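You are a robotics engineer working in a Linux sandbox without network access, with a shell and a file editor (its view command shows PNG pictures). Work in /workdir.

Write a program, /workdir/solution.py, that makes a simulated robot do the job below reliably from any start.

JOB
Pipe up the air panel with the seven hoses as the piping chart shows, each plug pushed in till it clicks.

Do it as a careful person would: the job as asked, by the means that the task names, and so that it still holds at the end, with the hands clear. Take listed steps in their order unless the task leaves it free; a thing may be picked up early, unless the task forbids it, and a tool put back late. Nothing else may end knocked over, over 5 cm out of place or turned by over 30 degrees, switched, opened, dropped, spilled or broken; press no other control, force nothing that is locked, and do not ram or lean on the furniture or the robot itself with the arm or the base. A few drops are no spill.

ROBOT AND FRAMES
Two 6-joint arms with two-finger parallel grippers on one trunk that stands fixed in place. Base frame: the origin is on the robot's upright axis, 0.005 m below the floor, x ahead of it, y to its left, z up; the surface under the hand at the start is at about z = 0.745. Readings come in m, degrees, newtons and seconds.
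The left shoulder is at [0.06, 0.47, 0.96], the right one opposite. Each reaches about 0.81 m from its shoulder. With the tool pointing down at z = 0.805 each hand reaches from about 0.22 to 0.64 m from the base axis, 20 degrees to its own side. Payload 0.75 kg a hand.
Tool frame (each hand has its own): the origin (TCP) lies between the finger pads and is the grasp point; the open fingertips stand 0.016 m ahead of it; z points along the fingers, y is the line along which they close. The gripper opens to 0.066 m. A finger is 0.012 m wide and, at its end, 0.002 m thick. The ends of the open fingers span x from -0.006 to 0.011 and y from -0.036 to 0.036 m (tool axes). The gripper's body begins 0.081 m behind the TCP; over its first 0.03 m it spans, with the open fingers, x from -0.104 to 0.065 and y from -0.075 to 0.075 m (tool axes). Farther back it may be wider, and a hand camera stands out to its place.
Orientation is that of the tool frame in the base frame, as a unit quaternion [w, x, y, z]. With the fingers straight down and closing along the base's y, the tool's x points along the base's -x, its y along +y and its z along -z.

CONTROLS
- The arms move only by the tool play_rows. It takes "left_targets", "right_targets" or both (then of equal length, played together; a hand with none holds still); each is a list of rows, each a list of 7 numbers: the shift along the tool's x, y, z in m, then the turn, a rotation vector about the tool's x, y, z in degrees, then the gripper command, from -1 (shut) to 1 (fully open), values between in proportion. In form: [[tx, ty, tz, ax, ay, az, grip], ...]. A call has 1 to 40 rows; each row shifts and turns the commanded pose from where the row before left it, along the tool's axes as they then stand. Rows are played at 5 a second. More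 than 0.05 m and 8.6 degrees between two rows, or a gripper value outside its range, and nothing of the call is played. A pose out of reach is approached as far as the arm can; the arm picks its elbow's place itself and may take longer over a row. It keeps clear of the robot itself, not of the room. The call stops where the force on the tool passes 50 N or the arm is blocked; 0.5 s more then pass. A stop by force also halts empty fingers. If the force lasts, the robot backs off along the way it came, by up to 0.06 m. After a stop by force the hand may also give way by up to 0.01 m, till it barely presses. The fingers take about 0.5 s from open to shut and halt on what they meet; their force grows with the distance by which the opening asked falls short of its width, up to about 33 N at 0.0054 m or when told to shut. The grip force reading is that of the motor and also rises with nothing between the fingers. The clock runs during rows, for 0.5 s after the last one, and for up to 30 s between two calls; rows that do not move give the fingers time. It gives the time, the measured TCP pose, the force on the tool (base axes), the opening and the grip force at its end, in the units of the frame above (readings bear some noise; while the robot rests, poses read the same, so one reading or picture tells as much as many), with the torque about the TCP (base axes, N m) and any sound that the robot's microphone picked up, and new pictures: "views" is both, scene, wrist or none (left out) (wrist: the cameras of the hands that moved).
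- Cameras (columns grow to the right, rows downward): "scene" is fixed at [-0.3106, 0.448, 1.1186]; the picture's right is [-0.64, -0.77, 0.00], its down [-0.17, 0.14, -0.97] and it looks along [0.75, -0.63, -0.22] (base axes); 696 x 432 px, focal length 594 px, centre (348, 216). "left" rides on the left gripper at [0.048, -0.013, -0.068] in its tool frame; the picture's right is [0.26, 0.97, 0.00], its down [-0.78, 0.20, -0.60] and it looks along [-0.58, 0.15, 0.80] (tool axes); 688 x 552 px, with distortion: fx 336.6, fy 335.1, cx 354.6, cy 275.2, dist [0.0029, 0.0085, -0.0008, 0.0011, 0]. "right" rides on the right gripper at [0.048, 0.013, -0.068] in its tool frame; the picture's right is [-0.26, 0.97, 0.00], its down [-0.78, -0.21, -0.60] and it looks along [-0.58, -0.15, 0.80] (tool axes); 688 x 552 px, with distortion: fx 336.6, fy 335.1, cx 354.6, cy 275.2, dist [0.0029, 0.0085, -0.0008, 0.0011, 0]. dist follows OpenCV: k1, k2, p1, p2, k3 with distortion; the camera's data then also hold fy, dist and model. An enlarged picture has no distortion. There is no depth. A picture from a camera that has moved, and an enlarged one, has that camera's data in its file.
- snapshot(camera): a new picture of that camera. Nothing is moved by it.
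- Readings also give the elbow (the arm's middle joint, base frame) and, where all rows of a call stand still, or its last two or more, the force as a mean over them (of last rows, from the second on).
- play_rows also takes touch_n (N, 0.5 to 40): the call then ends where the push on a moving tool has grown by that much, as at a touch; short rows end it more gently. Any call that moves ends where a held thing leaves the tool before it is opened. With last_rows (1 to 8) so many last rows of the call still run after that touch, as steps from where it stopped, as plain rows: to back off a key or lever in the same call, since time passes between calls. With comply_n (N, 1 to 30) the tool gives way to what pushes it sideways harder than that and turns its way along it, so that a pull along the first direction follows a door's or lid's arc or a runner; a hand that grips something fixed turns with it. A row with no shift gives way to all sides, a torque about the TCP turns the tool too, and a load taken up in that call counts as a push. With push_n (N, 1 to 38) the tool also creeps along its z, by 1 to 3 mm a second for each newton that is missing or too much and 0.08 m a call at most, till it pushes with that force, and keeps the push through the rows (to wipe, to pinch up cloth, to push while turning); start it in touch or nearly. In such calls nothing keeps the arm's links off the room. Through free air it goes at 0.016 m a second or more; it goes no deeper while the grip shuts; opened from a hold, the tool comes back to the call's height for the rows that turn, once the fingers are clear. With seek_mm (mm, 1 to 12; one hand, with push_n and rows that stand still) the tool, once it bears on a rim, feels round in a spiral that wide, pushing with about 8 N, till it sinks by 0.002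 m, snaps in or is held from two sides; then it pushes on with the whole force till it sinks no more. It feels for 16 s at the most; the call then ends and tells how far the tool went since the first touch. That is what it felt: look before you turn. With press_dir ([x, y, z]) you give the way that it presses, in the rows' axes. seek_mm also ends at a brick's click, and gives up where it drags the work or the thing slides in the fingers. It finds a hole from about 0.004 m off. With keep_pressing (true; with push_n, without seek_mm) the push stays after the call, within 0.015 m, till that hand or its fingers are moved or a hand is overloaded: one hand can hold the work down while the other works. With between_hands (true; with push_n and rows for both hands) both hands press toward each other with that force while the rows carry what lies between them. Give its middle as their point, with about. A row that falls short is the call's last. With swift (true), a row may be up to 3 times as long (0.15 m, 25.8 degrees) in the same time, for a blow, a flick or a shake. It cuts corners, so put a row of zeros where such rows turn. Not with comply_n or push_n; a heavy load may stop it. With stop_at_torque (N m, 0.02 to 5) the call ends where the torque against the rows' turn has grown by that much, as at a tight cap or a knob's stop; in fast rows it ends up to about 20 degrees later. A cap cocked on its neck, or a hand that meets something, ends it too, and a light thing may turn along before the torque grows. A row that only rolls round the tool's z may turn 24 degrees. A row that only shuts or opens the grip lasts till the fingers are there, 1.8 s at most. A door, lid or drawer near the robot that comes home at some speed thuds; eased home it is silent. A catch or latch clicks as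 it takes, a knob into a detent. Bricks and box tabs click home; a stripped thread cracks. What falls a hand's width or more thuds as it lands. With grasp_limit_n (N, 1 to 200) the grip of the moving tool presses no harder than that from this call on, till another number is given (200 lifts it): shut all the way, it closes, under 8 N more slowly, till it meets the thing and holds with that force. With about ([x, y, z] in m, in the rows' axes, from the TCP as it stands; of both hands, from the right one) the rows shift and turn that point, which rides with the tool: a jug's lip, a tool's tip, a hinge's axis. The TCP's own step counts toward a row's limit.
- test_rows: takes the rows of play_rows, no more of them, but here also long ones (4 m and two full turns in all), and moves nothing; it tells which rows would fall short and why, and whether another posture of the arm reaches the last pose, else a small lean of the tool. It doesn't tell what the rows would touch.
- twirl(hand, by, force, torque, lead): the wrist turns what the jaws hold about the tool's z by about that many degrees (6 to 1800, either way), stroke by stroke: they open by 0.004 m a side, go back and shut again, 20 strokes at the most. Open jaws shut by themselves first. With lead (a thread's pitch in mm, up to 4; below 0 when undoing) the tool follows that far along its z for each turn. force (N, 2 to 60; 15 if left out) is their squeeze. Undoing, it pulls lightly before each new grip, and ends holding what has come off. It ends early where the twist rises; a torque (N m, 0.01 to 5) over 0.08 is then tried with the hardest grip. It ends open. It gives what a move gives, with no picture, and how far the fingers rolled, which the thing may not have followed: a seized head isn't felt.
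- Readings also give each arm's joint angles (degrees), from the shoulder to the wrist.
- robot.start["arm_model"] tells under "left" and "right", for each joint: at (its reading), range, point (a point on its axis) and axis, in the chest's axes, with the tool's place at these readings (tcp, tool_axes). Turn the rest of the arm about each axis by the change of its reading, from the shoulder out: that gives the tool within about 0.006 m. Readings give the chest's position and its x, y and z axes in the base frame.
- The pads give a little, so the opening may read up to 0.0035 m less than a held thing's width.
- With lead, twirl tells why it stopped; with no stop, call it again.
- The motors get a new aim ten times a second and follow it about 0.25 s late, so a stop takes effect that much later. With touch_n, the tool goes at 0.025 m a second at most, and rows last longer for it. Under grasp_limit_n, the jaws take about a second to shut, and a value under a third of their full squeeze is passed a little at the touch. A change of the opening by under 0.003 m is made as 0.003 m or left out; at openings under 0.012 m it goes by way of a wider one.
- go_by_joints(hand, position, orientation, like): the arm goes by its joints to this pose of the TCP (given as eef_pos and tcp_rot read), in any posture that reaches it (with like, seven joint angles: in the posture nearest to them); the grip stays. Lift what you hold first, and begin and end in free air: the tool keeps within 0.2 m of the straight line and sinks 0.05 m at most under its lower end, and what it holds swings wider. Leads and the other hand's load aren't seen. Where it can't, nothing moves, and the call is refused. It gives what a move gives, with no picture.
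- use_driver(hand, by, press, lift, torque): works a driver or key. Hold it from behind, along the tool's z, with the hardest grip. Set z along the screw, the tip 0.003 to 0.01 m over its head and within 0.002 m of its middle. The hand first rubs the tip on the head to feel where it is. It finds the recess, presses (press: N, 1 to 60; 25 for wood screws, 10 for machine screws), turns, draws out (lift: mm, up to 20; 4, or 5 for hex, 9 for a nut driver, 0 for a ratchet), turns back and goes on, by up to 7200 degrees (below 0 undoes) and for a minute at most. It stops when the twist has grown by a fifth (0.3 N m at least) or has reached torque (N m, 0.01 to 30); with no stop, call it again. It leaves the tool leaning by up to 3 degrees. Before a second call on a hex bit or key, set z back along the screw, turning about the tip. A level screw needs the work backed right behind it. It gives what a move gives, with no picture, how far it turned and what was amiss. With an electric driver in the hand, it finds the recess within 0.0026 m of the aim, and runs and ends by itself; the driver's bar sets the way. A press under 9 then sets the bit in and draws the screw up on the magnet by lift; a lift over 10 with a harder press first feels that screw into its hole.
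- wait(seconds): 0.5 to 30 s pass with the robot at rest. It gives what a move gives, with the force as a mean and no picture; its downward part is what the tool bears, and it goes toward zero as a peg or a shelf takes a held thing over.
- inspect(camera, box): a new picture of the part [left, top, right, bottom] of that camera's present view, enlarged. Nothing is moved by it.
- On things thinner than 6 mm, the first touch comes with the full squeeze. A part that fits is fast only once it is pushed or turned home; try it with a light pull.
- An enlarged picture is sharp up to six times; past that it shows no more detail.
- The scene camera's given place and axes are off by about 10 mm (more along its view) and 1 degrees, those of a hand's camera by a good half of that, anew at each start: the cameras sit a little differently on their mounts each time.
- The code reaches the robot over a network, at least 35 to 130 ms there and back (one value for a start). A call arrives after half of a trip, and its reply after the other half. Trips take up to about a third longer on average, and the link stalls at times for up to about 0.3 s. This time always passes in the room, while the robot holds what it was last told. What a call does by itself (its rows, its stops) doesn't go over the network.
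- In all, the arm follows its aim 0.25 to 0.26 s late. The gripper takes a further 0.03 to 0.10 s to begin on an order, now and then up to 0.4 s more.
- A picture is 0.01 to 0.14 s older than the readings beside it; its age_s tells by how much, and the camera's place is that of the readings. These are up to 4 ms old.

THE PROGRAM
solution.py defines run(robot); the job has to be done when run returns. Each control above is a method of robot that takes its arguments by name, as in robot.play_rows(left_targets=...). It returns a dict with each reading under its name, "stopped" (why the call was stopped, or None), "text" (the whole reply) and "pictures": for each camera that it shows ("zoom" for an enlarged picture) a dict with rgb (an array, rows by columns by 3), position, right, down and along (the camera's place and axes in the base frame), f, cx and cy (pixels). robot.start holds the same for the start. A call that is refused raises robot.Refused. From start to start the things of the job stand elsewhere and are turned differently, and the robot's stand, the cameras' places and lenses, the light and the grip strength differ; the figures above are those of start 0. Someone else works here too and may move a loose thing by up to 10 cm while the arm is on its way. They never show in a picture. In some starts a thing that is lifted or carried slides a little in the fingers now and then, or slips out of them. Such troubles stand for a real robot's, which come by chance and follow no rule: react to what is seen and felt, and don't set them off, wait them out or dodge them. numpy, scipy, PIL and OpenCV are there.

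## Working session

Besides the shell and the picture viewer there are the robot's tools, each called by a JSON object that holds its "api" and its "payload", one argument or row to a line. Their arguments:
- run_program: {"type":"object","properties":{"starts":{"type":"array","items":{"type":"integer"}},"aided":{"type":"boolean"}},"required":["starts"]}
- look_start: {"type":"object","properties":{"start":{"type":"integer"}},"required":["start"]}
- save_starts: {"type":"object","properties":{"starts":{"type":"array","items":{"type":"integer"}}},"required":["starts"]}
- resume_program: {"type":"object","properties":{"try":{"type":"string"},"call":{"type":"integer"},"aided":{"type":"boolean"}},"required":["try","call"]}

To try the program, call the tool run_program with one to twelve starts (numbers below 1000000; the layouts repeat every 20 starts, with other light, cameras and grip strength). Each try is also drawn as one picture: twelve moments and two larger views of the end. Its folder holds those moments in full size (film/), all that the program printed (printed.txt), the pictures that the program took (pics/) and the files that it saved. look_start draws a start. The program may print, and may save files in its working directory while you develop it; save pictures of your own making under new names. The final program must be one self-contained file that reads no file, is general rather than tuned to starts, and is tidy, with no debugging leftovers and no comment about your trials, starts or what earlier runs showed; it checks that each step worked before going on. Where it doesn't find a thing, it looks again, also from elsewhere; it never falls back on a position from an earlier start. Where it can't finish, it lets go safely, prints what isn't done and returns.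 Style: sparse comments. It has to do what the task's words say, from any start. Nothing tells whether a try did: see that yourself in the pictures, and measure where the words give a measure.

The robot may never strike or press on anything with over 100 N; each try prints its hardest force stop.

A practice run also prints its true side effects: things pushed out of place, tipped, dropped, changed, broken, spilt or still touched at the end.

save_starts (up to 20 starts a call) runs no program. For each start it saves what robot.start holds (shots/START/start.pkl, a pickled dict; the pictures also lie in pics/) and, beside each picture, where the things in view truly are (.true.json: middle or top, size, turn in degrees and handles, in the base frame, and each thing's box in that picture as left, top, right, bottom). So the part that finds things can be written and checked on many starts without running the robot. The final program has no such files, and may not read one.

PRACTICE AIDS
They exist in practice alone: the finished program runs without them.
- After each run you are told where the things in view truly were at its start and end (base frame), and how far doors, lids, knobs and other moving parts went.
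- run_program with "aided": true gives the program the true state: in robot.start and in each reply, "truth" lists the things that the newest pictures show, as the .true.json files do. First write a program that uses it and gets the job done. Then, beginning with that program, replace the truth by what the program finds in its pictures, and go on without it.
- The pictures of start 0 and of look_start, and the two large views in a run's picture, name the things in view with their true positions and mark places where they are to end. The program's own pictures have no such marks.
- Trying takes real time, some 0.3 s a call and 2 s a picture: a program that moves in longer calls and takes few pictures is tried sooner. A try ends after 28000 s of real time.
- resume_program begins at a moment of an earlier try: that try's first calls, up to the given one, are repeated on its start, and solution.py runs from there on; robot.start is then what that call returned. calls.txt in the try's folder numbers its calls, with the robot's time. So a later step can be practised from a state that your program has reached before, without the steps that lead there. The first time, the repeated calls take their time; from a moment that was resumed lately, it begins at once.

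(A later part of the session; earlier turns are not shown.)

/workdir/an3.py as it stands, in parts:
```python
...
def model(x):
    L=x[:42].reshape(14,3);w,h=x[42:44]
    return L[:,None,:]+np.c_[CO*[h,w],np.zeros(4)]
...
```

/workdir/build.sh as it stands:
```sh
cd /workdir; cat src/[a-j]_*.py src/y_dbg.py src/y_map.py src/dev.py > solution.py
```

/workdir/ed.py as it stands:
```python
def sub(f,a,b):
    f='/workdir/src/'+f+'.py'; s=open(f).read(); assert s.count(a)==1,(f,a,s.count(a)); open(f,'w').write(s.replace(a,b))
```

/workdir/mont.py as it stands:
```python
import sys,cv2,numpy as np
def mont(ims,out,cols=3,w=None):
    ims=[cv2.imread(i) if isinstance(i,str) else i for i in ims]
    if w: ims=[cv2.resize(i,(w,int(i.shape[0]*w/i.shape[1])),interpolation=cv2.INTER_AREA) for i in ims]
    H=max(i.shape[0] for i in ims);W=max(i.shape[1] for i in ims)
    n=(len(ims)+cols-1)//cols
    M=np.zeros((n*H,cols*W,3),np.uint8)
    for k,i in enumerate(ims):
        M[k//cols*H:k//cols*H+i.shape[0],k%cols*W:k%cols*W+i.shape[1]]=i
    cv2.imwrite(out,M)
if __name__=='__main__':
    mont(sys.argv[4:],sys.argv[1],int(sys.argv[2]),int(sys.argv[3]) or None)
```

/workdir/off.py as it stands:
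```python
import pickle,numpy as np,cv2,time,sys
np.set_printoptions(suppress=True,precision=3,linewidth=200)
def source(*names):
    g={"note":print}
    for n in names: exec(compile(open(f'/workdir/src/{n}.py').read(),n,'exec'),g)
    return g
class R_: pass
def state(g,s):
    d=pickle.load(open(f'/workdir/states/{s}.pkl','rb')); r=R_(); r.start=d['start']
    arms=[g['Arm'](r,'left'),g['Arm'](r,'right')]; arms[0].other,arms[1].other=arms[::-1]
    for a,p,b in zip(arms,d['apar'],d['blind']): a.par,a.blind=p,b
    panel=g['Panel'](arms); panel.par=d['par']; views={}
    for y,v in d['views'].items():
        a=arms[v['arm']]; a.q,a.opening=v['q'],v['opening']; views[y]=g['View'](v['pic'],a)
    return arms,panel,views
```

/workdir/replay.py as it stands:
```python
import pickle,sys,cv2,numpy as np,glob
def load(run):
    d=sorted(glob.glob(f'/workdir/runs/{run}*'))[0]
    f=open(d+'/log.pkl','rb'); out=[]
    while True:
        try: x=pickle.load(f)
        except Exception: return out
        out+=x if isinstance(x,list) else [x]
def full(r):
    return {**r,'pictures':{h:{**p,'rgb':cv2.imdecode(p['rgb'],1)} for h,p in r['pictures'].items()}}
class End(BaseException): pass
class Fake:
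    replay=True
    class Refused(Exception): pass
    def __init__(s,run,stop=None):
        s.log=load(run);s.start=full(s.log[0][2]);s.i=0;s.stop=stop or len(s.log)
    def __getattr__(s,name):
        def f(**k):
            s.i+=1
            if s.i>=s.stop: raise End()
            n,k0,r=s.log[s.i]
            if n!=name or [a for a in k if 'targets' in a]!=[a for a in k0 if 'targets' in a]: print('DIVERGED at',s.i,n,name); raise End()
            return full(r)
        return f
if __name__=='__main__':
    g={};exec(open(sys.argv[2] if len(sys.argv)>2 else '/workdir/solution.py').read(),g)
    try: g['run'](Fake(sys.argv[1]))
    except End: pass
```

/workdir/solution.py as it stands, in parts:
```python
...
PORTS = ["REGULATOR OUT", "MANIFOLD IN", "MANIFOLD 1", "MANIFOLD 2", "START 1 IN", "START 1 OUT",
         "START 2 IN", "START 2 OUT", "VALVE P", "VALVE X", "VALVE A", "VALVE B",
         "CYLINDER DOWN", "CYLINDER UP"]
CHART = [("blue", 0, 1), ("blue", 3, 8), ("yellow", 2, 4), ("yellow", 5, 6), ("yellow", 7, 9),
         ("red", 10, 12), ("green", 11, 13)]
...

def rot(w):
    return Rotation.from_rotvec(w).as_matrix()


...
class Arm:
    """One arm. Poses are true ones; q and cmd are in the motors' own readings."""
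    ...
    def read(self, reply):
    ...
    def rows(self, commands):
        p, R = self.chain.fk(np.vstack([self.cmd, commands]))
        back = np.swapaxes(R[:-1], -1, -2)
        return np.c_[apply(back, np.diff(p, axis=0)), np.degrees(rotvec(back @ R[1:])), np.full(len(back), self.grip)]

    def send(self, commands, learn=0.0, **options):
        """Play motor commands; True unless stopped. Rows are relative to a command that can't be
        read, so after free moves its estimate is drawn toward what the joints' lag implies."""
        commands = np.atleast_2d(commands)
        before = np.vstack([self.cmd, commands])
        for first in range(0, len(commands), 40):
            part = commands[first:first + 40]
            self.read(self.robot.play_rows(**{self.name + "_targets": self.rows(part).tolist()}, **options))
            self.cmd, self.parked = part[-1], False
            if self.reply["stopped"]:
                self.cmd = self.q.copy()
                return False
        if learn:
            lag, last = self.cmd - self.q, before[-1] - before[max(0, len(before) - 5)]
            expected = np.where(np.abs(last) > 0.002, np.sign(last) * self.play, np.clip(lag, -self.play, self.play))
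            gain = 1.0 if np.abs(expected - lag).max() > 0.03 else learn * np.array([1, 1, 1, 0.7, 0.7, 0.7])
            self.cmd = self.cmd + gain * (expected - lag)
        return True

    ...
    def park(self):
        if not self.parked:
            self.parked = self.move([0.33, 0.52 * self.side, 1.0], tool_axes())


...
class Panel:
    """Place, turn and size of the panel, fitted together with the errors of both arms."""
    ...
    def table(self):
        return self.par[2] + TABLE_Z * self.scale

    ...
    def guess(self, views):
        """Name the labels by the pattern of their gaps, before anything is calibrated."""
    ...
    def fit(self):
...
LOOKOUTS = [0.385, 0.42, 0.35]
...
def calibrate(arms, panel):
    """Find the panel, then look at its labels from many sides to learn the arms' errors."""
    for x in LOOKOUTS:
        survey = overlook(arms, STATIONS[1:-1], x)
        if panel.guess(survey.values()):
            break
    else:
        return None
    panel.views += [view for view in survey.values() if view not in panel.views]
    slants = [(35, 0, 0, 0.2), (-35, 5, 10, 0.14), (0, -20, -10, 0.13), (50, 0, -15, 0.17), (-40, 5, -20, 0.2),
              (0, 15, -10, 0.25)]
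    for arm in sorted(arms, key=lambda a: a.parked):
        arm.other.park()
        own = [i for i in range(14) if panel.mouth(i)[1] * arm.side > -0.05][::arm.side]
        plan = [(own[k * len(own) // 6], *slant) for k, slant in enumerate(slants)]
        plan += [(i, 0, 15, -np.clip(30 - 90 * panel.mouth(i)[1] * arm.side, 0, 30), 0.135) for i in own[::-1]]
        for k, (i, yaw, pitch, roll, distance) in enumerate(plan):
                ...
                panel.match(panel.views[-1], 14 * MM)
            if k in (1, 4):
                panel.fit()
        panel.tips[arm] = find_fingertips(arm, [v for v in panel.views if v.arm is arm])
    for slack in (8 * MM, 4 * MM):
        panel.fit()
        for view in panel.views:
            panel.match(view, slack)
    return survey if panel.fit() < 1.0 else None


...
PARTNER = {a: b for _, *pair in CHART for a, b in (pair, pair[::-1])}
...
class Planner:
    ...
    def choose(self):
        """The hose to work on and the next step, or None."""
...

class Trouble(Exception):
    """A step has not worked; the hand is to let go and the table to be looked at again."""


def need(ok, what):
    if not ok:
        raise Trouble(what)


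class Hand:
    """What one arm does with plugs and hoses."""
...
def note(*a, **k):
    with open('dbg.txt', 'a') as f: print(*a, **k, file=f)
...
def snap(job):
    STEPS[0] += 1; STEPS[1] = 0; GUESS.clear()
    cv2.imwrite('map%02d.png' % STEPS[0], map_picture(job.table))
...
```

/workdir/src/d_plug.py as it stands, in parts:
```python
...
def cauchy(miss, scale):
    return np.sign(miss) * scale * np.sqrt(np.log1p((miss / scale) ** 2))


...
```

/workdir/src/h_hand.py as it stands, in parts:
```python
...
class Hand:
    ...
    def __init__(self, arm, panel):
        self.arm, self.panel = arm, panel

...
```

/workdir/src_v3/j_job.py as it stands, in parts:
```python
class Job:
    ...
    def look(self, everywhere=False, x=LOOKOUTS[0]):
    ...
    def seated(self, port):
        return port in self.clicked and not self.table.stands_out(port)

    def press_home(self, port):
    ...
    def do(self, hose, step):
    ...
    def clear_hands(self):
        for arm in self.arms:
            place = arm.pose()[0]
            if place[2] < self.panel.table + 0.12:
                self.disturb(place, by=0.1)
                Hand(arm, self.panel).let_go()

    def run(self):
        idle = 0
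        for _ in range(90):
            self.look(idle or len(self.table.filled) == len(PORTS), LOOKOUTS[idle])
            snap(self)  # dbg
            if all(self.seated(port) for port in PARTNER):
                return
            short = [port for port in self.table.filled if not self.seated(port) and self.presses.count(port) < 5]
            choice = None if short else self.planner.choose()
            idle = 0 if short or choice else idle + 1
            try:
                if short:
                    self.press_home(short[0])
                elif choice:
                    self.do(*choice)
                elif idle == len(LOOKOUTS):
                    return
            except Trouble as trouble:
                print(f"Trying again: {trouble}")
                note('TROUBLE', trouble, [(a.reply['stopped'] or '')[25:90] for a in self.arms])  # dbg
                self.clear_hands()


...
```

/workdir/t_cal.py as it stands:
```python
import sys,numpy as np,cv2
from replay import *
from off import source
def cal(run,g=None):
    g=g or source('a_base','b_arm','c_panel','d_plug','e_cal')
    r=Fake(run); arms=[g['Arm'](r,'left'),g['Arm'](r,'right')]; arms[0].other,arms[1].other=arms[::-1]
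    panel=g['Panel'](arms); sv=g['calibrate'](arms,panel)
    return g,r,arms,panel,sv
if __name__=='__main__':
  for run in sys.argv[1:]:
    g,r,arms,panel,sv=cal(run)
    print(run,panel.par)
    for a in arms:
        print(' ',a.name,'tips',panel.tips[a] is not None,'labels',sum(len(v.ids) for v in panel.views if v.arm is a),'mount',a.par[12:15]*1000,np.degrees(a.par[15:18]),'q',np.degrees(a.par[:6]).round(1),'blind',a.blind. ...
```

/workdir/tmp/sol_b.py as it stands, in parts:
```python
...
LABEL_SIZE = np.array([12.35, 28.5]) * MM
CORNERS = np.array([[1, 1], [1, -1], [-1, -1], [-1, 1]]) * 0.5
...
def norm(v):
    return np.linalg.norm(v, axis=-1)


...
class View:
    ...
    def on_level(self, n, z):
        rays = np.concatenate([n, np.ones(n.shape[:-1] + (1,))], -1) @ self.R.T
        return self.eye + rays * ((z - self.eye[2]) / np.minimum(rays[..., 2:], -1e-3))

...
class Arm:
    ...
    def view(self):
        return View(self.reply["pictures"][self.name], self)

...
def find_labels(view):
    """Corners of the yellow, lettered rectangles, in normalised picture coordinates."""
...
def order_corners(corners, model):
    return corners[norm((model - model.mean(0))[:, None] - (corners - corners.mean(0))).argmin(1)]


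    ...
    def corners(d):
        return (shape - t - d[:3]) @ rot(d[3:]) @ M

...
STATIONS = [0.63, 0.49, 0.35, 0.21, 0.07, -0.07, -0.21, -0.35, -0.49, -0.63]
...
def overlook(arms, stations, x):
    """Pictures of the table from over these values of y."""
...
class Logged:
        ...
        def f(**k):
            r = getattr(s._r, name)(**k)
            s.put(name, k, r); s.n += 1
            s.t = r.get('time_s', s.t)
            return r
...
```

View /tmp/m.png

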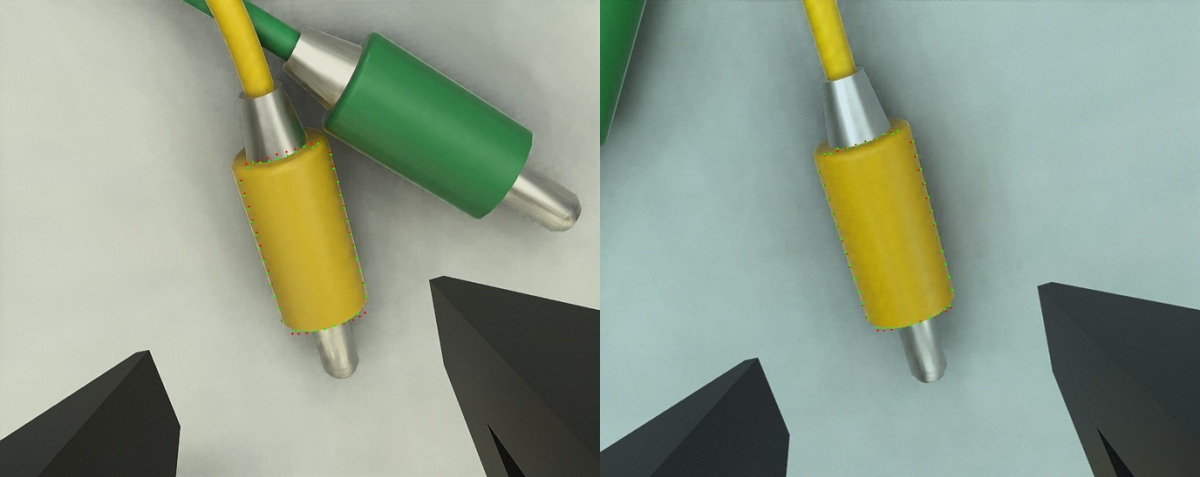

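```bash
cd /workdir && python - <<'E'
from ed import sub
sub('d_plug','''cauchy(0.5 * x / spread, [9, 9, 9, soft, 9])],
                          d, x_scale=spread, max_nfev=12).x''','''0.5 * x / spread], d,
                          x_scale=spread, max_nfev=12).x''')
sub('d_plug','''    arcs = [np.pi + np.r_[-1.3:-0.7:5j, 0.7:1.3:5j] if ahead * end > half + 0.3 * norm(toward)
            else np.linspace(-0.7, 0.7, 10) * graze + np.pi * (ahead * end > half) for end in (-1, 1)]''','''    arcs = [np.pi + np.r_[-1.3:-0.75:5j, 0.75:1.3:5j] if ahead * end > half + 0.05 * norm(toward)
            else np.linspace(-0.7, 0.7, 10) * graze for end in (-1, 1)]''')
E
python t_held.py
```

```text
r14:6 [-2.69  0.28 12.1  13.45 -0.71  0.8 ] [-2.38  0.15 11.56 14.58 -0.56  0.84]
r15:2 [ 0.73  0.35 11.5   8.28  0.13  0.86] [ 0.98  0.2  11.02  9.35  0.4   0.95]
r15:3 [ 0.53  0.38 11.73  7.95  0.17  0.8 ] [ 0.8   0.23 11.21  9.3   0.56  0.9 ]
r15:5 [-0.64  0.45 13.03 13.98  0.06  0.9 ] [-0.35  0.3  12.47 15.06  0.21  0.95]
r15:7 [-0.36  0.39 12.68 13.21 -0.03  0.95] [-0.09  0.25 12.15 14.25  0.15  0.95]
r15:8 [-0.3   0.4  12.58 13.3   0.04  0.89] [ 0.21  0.13 11.56 15.15  0.34  0.89]
r15:9 [ 0.16  1.07 13.2  11.85  3.15  0.55] [ 0.95  0.19 11.73 14.9   0.06  0.85]
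r15:16 [-4.21 -2.88 14.49 19.43 25.46  0.33] [-0.32  0.09 10.81 17.24  1.1   0.53]
r15:17 [ 0.31  0.06 10.06 20.31  4.83  0.61] [-0.93  0.11 12.08 14.92  0.32  0.71]
r15:21 [ 0.92  0.52 13.04 19.04  0.1   0.95] [ 1.2   0.36 12.48 20.05  0.36  1.  ]
r20:19 [ 0.72  0.   10.88 14.74  0.9   0.96] [ 0.52  0.09 11.31 13.72  0.67  0.96]
r20:25 [-0.7   0.15 11.04 10.62 -1.05  0.96] [-0.94  0.07 11.48  9.58 -0.88  1.  ]
202 [[ 0.12   0.069 11.761 15.959  0.11   0.917]
 [ 0.145  0.064 11.717 16.023 -0.031  0.948]] [[1.626 0.248 0.923 4.522 1.869 0.083]
 [1.604 0.09  0.857 4.48  0.379 0.063]]
r20:9 0.005 [ 1.05  0.26 -2.84  1.44 15.01  0.48] [-1.25  0.43  0.59  0.76 -2.48  0.91]
r20:10 0.005 [ 0.46  1.04 -2.39  0.88 14.55  0.52] [-1.47  1.16  0.42  0.48 -0.31  0.93]
r20:13 0.005 [-1.91  1.51  1.95  0.6  13.87  0.52] [-3.86  1.66  4.98  0.06 -0.99  0.93]
r22:2 0.005 [-1.21 -1.75 -1.47  2.08 13.43  0.59] [-2.87 -1.44  0.92  0.36  0.17  0.91]
126 [[-0.846  0.09  -0.165 -0.278  0.881  0.922]
 [-0.91   0.097 -0.068 -0.304  0.361  0.949]] [[2.778 1.489 0.891 1.828 2.78  0.082]
 [2.779 1.487 0.921 1.809 1.298 0.041]]
```

```bash
cd /workdir && ls shots | tr '\n' ' '; ls shots/3 shots/3/pics; python - <<'E'
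import json,glob
t=json.load(open(glob.glob('shots/3/pics/*scene*.true.json')[0]))
print(str(t)[:1500])
E
ls runs/021_start12; ls runs/021_start12/film | head -20
```

```text
0 1 10 11 12 13 14 15 16 17 18 19 2 3 4 5 6 7 8 9 shots/3:
pics
start.pkl

shots/3/pics:
000_left.json
000_left.png
000_left.true.json
000_right.json
000_right.png
000_right.true.json
000_scene.json
000_scene.png
000_scene.true.json
{'time_s': 0.0, 'things': [{'name': 'blue hose', 'centre': [0.344, -0.193, 0.739], 'corners': [[0.451, -0.213, 0.743], [0.424, -0.141, 0.743], [0.265, -0.192, 0.738], [0.266, -0.225, 0.738]], 'top_z': 0.743, 'box': [210, 289, 331, 323]}, {'name': 'blue plug', 'centre': [0.445, -0.136, 0.743], 'size': [0.014, 0.014, 0.047], 'yaw': -77.0, 'tilt': 90, 'foot_top_z': [0.736, 0.75], 'box': [311, 283, 338, 293]}, {'name': 'blue plug', 'centre': [0.472, -0.214, 0.743], 'size': [0.014, 0.014, 0.047], 'yaw': -92.0, 'tilt': 90, 'foot_top_z': [0.736, 0.75], 'box': [331, 301, 360, 310]}, {'name': 'blue hose', 'centre': [0.388, -0.038, 0.74], 'corners': [[0.437, 0.064, 0.743], [0.351, 0.049, 0.743], [0.366, -0.113, 0.738], [0.402, -0.118, 0.738]], 'top_z': 0.743, 'box': [270, 250, 314, 291]}, {'name': 'blue plug', 'centre': [0.351, 0.071, 0.743], 'size': [0.014, 0.014, 0.047], 'yaw': 1.0, 'tilt': 90, 'foot_top_z': [0.735, 0.75], 'box': [267, 247, 274, 257]}, {'name': 'blue plug', 'centre': [0.443, 0.085, 0.743], 'size': [0.014, 0.014, 0.047], 'yaw': -15.0, 'tilt': 90, 'foot_top_z': [0.735, 0.75], 'box': [310, 242, 319, 252]}, {'name': 'yellow hose', 'centre': [0.303, 0.21, 0.739], 'corners': [[0.383, 0.226, 0.743], [0.261, 0.243, 0.738], [0.249, 0.204, 0.738], [0.358, 0.163, 0.743]], 'top_z': 0.743, 'box': [224, 228, 284, 240]}, {'name': 'yellow plug', 'centre': [0.404, 0.224, 0.743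], 'size': [0.014, 0.014, 0.047], 'yaw': -94.0, 'tilt': 90, 'foot_top_z': [0.736, 0.75], 'box': [284, 225, 30
calls.txt
d01_1a.jpg
d01_2h.jpg
d01_3h.jpg
d01_4b.jpg
d03_1a.jpg
d03_2h.jpg
d03_3h.jpg
d03_4b.jpg
d06_1a.jpg
d06_2h.jpg
d06_3h.jpg
d06_4b.jpg
d07_1s.jpg
d08_1a.jpg
d08_2h.jpg
d08_3h.jpg
d08_4b.jpg
d09_1a.jpg
d09_2h.jpg
d09_3h.jpg
d09_4b.jpg
d10_1a.jpg
d10_2h.jpg
d10_3h.jpg
d10_4b.jpg
d11_1a.jpg
d11_2h.jpg
d11_3h.jpg
d11_4b.jpg
d12_1a.jpg
d12_2h.jpg
d12_3h.jpg
d12_4b.jpg
d14_1a.jpg
d14_2h.jpg
d14_3h.jpg
d14_4b.jpg
d15_1a.jpg
d15_2h.jpg
d15_3h.jpg
d15_4b.jpg
d16_1a.jpg
d16_2h.jpg
d16_3h.jpg
d16_4b.jpg
d17_1a.jpg
d17_2h.jpg
d17_3h.jpg
d17_4b.jpg
d18_1a.jpg
d18_2h.jpg
d18_3h.jpg
d18_4b.jpg
d19_1s.jpg
d20_1a.jpg
d20_2h.jpg
d20_3h.jpg
d20_4b.jpg
d21_1s.jpg
dbg.txt
film
film.png
log.pkl
map01.png
map02.png
map03.png
map04.png
map05.png
map06.png
map07.png
map08.png
map09.png
map10.png
map11.png
map12.png
map13.png
map14.png
map15.png
map16.png
map17.png
map18.png
map19.png
map20.png
map21.png
map22.png
pics
printed.txt
solution.py
00_0s.png
01_37s.png
02_73s.png
03_112s.png
04_167s.png
05_240s.png
06_331s.png
07_466s.png
08_646s.png
09_758s.png
10_886s.png
11_1023s.png
```

```bash
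cd /workdir && python - <<'E'
import glob,cv2,numpy as np
from replay import load
from mont import mont
ims=[]
for d in sorted(glob.glob('runs/02[01]_start*')):
    try: log=load(d[5:]+'/') 
    except Exception as e: continue
    best=None
    for n,k,r in log[:45]:
        for h,p in r['pictures'].items():
            if h in('left','right'):
                im=cv2.imdecode(p['rgb'],1)
                s=-p['along'][0]*-1
                if best is None or s>best[0]: best=(s,im)
    print(d,len(log),end='; ')
E
python mont.py /tmp/m.png 4 480 $(for i in $(seq 0 19); do echo shots/$i/pics/000_scene.png; done)
```

```text
(no output)
```

View /tmp/m.png

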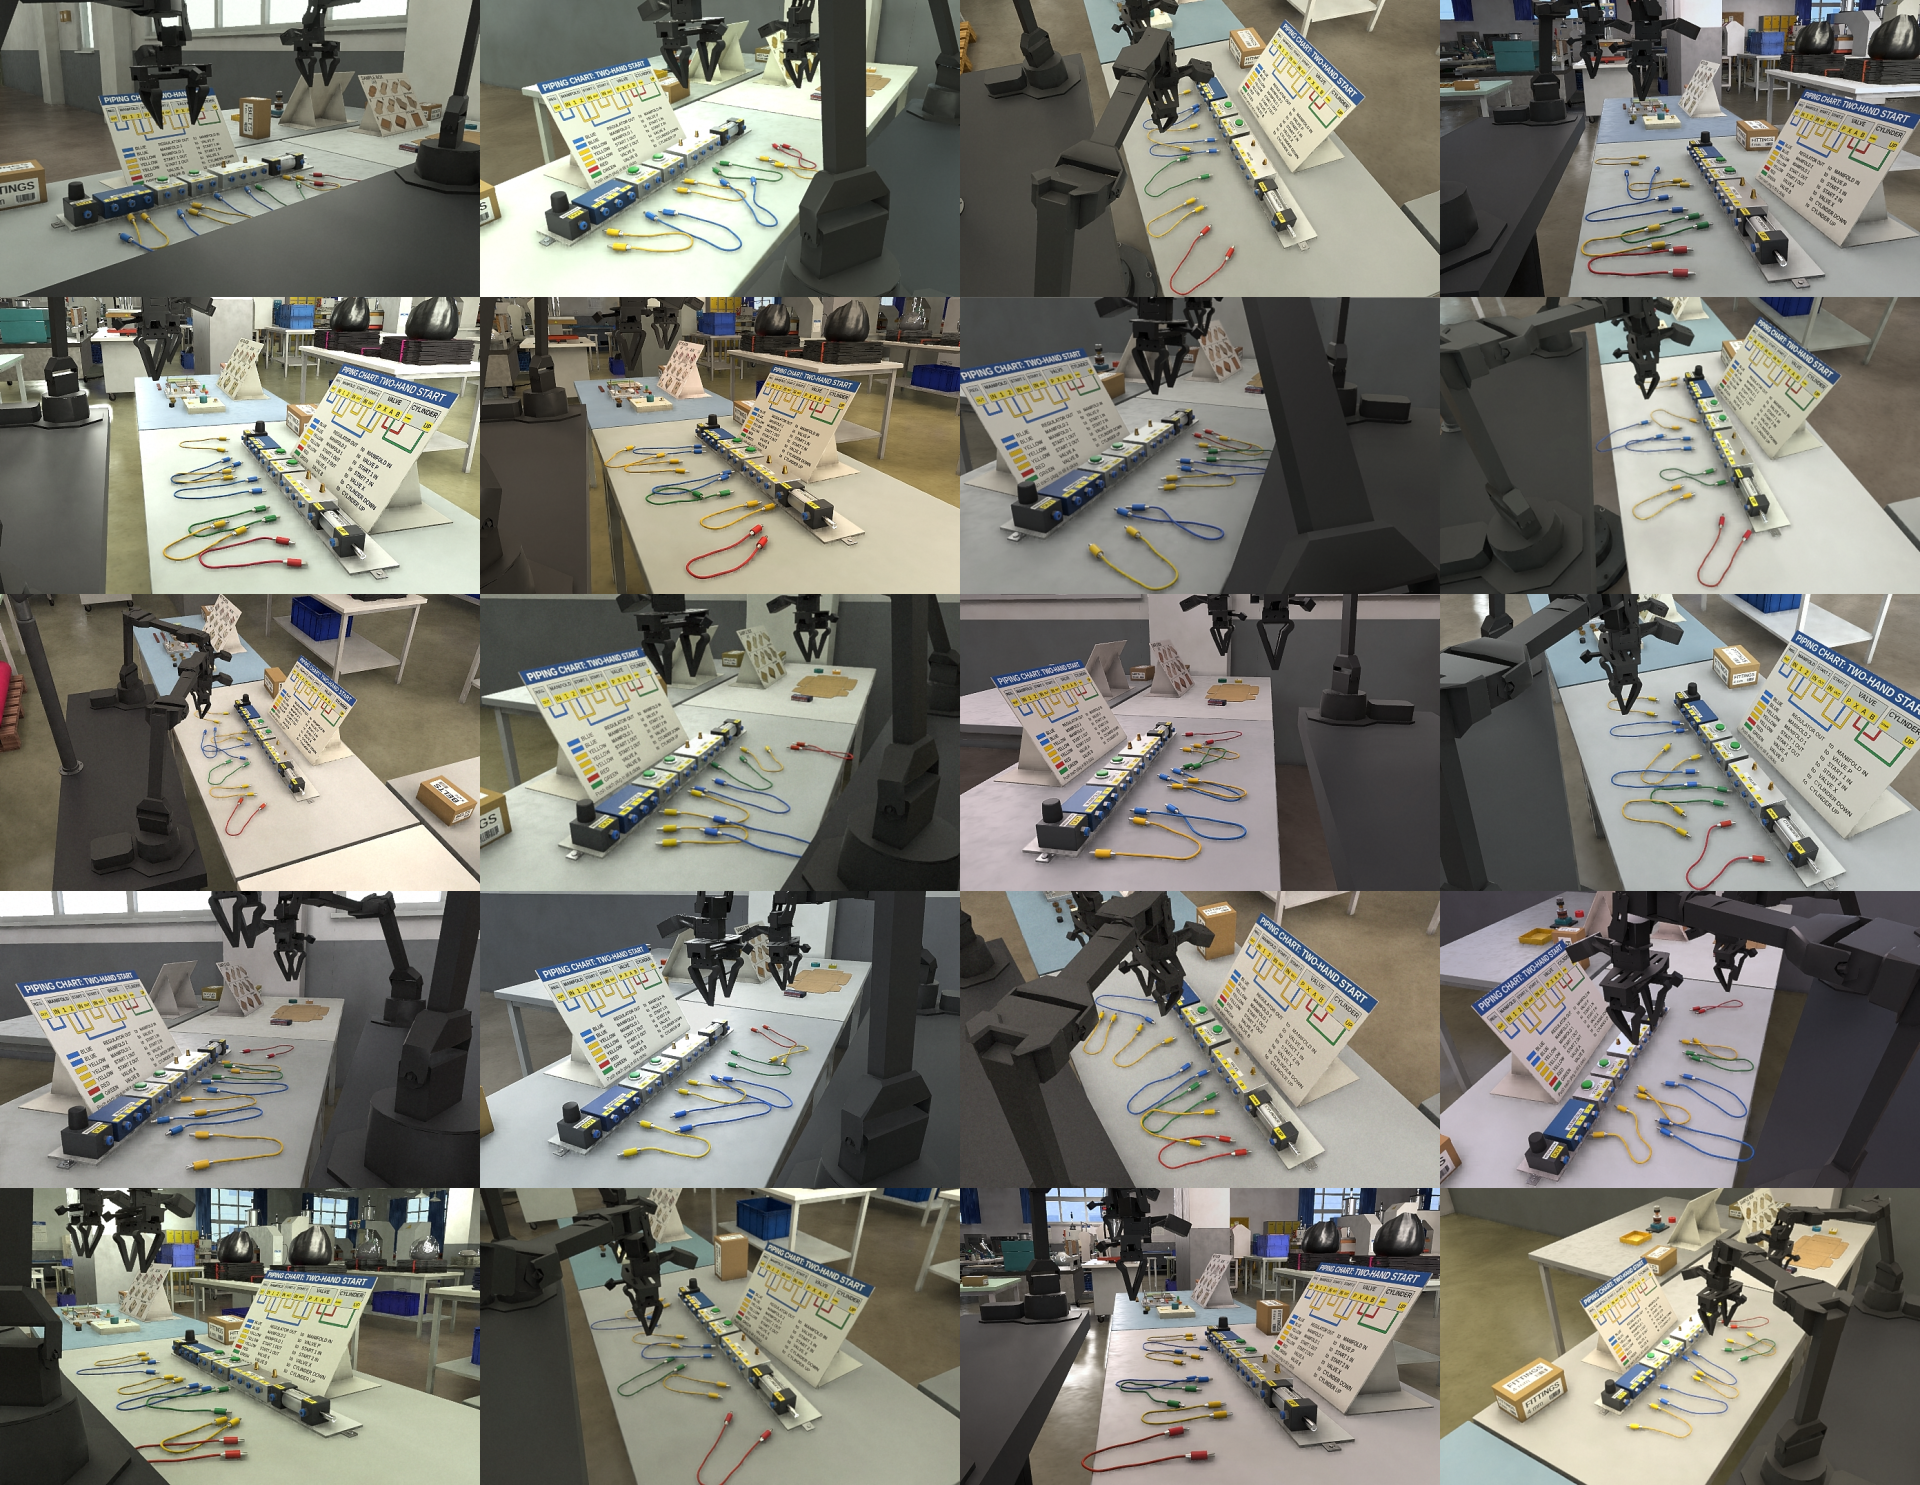

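```bash
cd /workdir && python - <<'E'
s=open('src/j_job.py').read()
i=s.index('    def run(self):')
s=s[:i]+'''    def step(self, idle):
        """Look, then do the next thing; False if nothing could be begun."""
        self.look(idle or len(self.table.filled) == len(PORTS), LOOKOUTS[idle])
        snap(self)  # dbg
        short = [port for port in self.table.filled if not self.seated(port) and self.presses.count(port) < 5]
        choice = None if short else self.planner.choose()
        if short:
            self.press_home(short[0])
        elif choice:
            self.do(*choice)
        return bool(short or choice)

    def run(self):
        idle = 0
        for _ in range(90):
            try:
                idle = 0 if self.step(idle) else idle + 1
            except Exception as trouble:
                print(f"Trying again: {trouble}")
                note('TROUBLE', trouble, [(a.reply['stopped'] or '')[25:90] for a in self.arms], '' if isinstance(trouble, Trouble) else traceback.format_exc())  # dbg
                idle = 0 if isinstance(trouble, Trouble) else idle + 1
                self.clear_hands()
            if idle == len(LOOKOUTS) or idle and all(map(self.seated, PARTNER)):
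                return


def main(robot):
    arms = [Arm(robot, "left"), Arm(robot, "right")]
    arms[0].other, arms[1].other = arms[::-1]
    panel, job = Panel(arms), None
    try:
        job = Job(arms, panel, calibrate(arms, panel))
        note('panel', panel.par * [1000, 1000, 1000, 57.3, 100])  # dbg
        job.run()
    except Trouble as trouble:
        print(f"Giving up: {trouble}")
    for arm in arms:
        arm.park()
    for colour, a, b in CHART:
        done = job and job.seated(a) and job.seated(b)
        print(f"{'Clicked home' if done else 'Not done'}: the {colour} hose from {PORTS[a]} to {PORTS[b]}")
'''
open('src/j_job.py','w').write(s)
from ed import sub
blk='''class Trouble(Exception):
    """A step has not worked; the hand is to let go and the table to be looked at again."""


def need(ok, what):
    if not ok:
        raise Trouble(what)


'''
sub('h_hand',blk,'')
sub('a_base','def rot(w):',blk+'def rot(w):')
sub('e_cal','''        if panel.guess(survey.values()):
            break
    else:
        return None
''','''        if panel.guess(survey.values()):
            break
    need(panel.views, "the panel isn't seen")
''')
sub('e_cal','''    return survey if panel.fit() < 1.0 else None''','''    need(panel.fit() < 1.0, "the pictures of the panel don't agree")
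    return survey''')
sub('b_arm','''            self.read(self.robot.play_rows(**{self.name + "_targets": self.rows(part).tolist()}, **options))
''','''            try:
                self.read(self.robot.play_rows(**{self.name + "_targets": self.rows(part).tolist()}, **options))
            except self.robot.Refused:
                note('TROUBLE refused', traceback.format_exc())  # dbg
                return False
''')
E
sh build.sh; python -m pyflakes solution.py 2>&1 | head; python -c "import solution"; python - <<'E'
import itertools
print(list(itertools.permutations([])), sorted(((sum(0 for p in itertools.combinations(o,2)),o) for o in itertools.permutations([])),key=lambda o:o[0]))
E
cat t_maps.py | head -30
```

```text
python3.13: No module named pyflakes
[()] [(0, ())]
from off import *
from mont import mont
g=source('a_base','b_arm','c_panel','d_plug','e_cal','f_table','g_plan','y_dbg','y_map'); g['note']=print; globals().update(g)
ims=[]
for s in map(int,sys.argv[1:]):
    arms,panel,views=state(g,s); T=Table(panel); T.take(views); t=time.time(); T.identify(); t1=time.time(); P=Planner(arms,T); t2=time.time()
    print('==',s); h,step=P.choose(); print('  times %.1f %.1f %.1f'%(t1-t,t2-t1,time.time()-t2))
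    im=map_picture(T,step)
    cv2.putText(im,str(s),(140,440),0,1.2,(0,0,0),2); ims.append(im[:460,130:1130])
mont(ims,'/tmp/m.png',3,620)
```

```bash
cd /workdir && python - <<'E'
from ed import sub
sub('e_cal','''def calibrate(arms, panel):
    """Find the panel, then look at its labels from many sides to learn the arms' errors."""
    for x in LOOKOUTS:
        survey = overlook(arms, STATIONS[1:-1], x)
        if panel.guess(survey.values()):
            break
    need(panel.views, "the panel isn't seen")
    panel.views += [view for view in survey.values() if view not in panel.views]
''','''def calibrate(arms, panel):
    """Look at the labels from many sides to learn the arms' errors; True if the pictures agree."""
''')
sub('e_cal','''    need(panel.fit() < 1.0, "the pictures of the panel don't agree")
    return survey''','''    return panel.fit() < 1.0


def find_panel(arms):
    for x in LOOKOUTS:
        for arm in arms:
            arm.par[:] = 0
        survey = overlook(arms, STATIONS[1:-1], x)
        panel = Panel(arms, list(survey.values()))
        if panel.guess() and calibrate(arms, panel):
            return panel, survey
    raise Trouble("the panel isn't found")''')
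sub('c_panel','''    def __init__(self, arms):
        self.arms, self.views, self.tips = arms, [], {}''','''    def __init__(self, arms, views):
        self.arms, self.views, self.tips = arms, views, {}''')
sub('c_panel','''    def guess(self, views):''','''    def guess(self):''')
sub('c_panel','''        for view in views:
            view.quads = find_labels(view)
            flat = [(quad, view.on_level(quad, self.par[2])[:, :2]) for quad in view.quads]
            flat = [(quad, order_corners(quad, quad), xy) for quad, xy in flat
                    if np.all(np.abs(np.ptp(xy, axis=0) / LABEL_SIZE - 1.05) < [0.45, 0.25])]
            if len(flat) >= 4:
                rows.append((view, [f[0] for f in flat], np.array([f[2] for f in flat])))
''','''        for view in self.views:
            view.quads = find_labels(view)
            quads = np.reshape(view.quads, (-1, 4, 2))
            xy = view.on_level(quads, self.par[2])[..., :2]
            flat = (np.abs(np.ptp(xy, axis=1) / LABEL_SIZE - 1.05) < [0.45, 0.25]).all(1)
            if flat.sum() >= 4:
                rows.append((view, quads[flat], xy[flat]))
        if not rows:
            return False
''')
sub('c_panel','''                  for _, _, xy in rows]
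        if not rows:
            return False
''','''                  for _, _, xy in rows]
''')
sub('c_panel','''                view.corners = np.array([quads[k][norm((CORNERS * LABEL_SIZE)[:, None] - (xy[k] - xy[k].mean(0))).argmin(1)]
                                         for k in keep])
                front.append(np.median(x[keep]))
                self.views.append(view)
        if len({i for view in self.views for i in view.ids}) < 9:
            self.views = []
            return False
''','''                view.corners = np.array([quads[k, corner_order(xy[k], CORNERS * LABEL_SIZE)] for k in keep])
                front.append(np.median(x[keep]))
        if len({i for view in self.views for i in view.ids}) < 9:
            return False
''')
sub('c_panel','''def order_corners(corners, model):
    return corners[norm((model - model.mean(0))[:, None] - (corners - corners.mean(0))).argmin(1)]''','''def corner_order(corners, model):
    return norm((model - model.mean(0))[:, None] - (corners - corners.mean(0))).argmin(1)''')
sub('c_panel','quad = order_corners(quad, model[i])','quad = quad[corner_order(quad, model[i])]')
sub('j_job','''    panel, job = Panel(arms), None
    try:
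        job = Job(arms, panel, calibrate(arms, panel))
        note('panel', panel.par''','''    job = None
    try:
        job = Job(arms, *find_panel(arms))
        note('panel', job.panel.par''')
E
sed -i "s/panel=g\['Panel'\](arms); sv=g\['calibrate'\](arms,panel)/panel,sv=g['find_panel'](arms)/" t_cal.py; sed -i "s/g\['Panel'\](arms)/g['Panel'](arms,[])/" off.py
sh build.sh; python t_cal.py 021_start14 021_start15; grep -h panel runs/021_start1[45]/dbg.txt; python t_maps.py 0 2 7 9 | cut -c1-170
```

```text
  tips right [-0.74   1.239  1.   ] [0.088 0.187 2.065]
  tips left [ 1.04  -2.017  1.124] [0.09  0.208 3.235]
021_start14 [ 0.557  0.173  0.781 -0.09   1.005]
  left tips True labels 52 mount [-2.78  -0.828  6.805] [0.08  0.648 0.385] q [-0.5  2.1 -4.6  1.6 -1.2  1.9] blind 0.264
  right tips True labels 75 mount [-11.424  -2.644  12.047] [ 0.202  0.245 -0.048] q [-1.1 -1.  -0.2  2.2 -0.8  1.1] blind 0.237
  tips right [0.246 1.14  3.527] [0.105 0.257 0.563]
  tips left [ 0.109 -1.364  0.351] [0.095 0.245 2.317]
021_start15 [0.537 0.461 0.783 0.13  0.97 ]
  left tips True labels 75 mount [ 1.257 -6.995 -4.475] [-0.253  0.084 -0.012] q [ 0.2 -0.1  0.  -2.  -1.1  3.1] blind 0.287
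  right tips True labels 34 mount [-2.614 -3.054  4.072] [-0.065  0.408  0.086] q [-0.  -0.2 -1.   0.4 -0.9 -0.6] blind 0.245
panel [556.56 172.98 780.93  -5.17 100.49]
panel [536.6  461.44 783.03   7.45  96.97]
== 0
  order [[0, 1], [3, 8], [5, 6], [9, 7], [4, 2], [13, 11], [10, 12]] options [(0.0, 6), (0.7, 0), (0.7, 1), (1.8, 5), (7.5, [0, 1])]
  times 2.2 3.3 0.2
== 2
  order [[6, 5], [2, 4], [1, 0], [8, 3], [7, 9], [10, 12], [11, 13]] options [(2.5, [8, 3]), (2.5, [1, 0]), (3.9, [2, 4]), (4.4, [1, 0]), (5.7, [7, 9])]
  consider blue [8, 3] now 13.7 after 1.8 total 2.6
  times 2.3 3.3 3.1
== 7
  order [[6, 5], [4, 2], [1, 0], [8, 3], [7, 9], [11, 13], [10, 12]] options [(0.9, 6), (1.0, 4), (1.5, 5), (6.4, [1, 0]), (6.6, 2)]
  times 2.6 3.7 0.2
== 9
  order [[1, 0], [5, 6], [8, 3], [2, 4], [13, 11], [9, 7], [10, 12]] options [(2.5, [2, 4]), (2.5, [8, 3]), (2.5, [9, 7]), (3.0, [13, 11]), (5.0, [5, 6])]
  consider yellow [2, 4] now 8.8 after 2.4 total 3.9
  times 2.7 3.3 2.4
```

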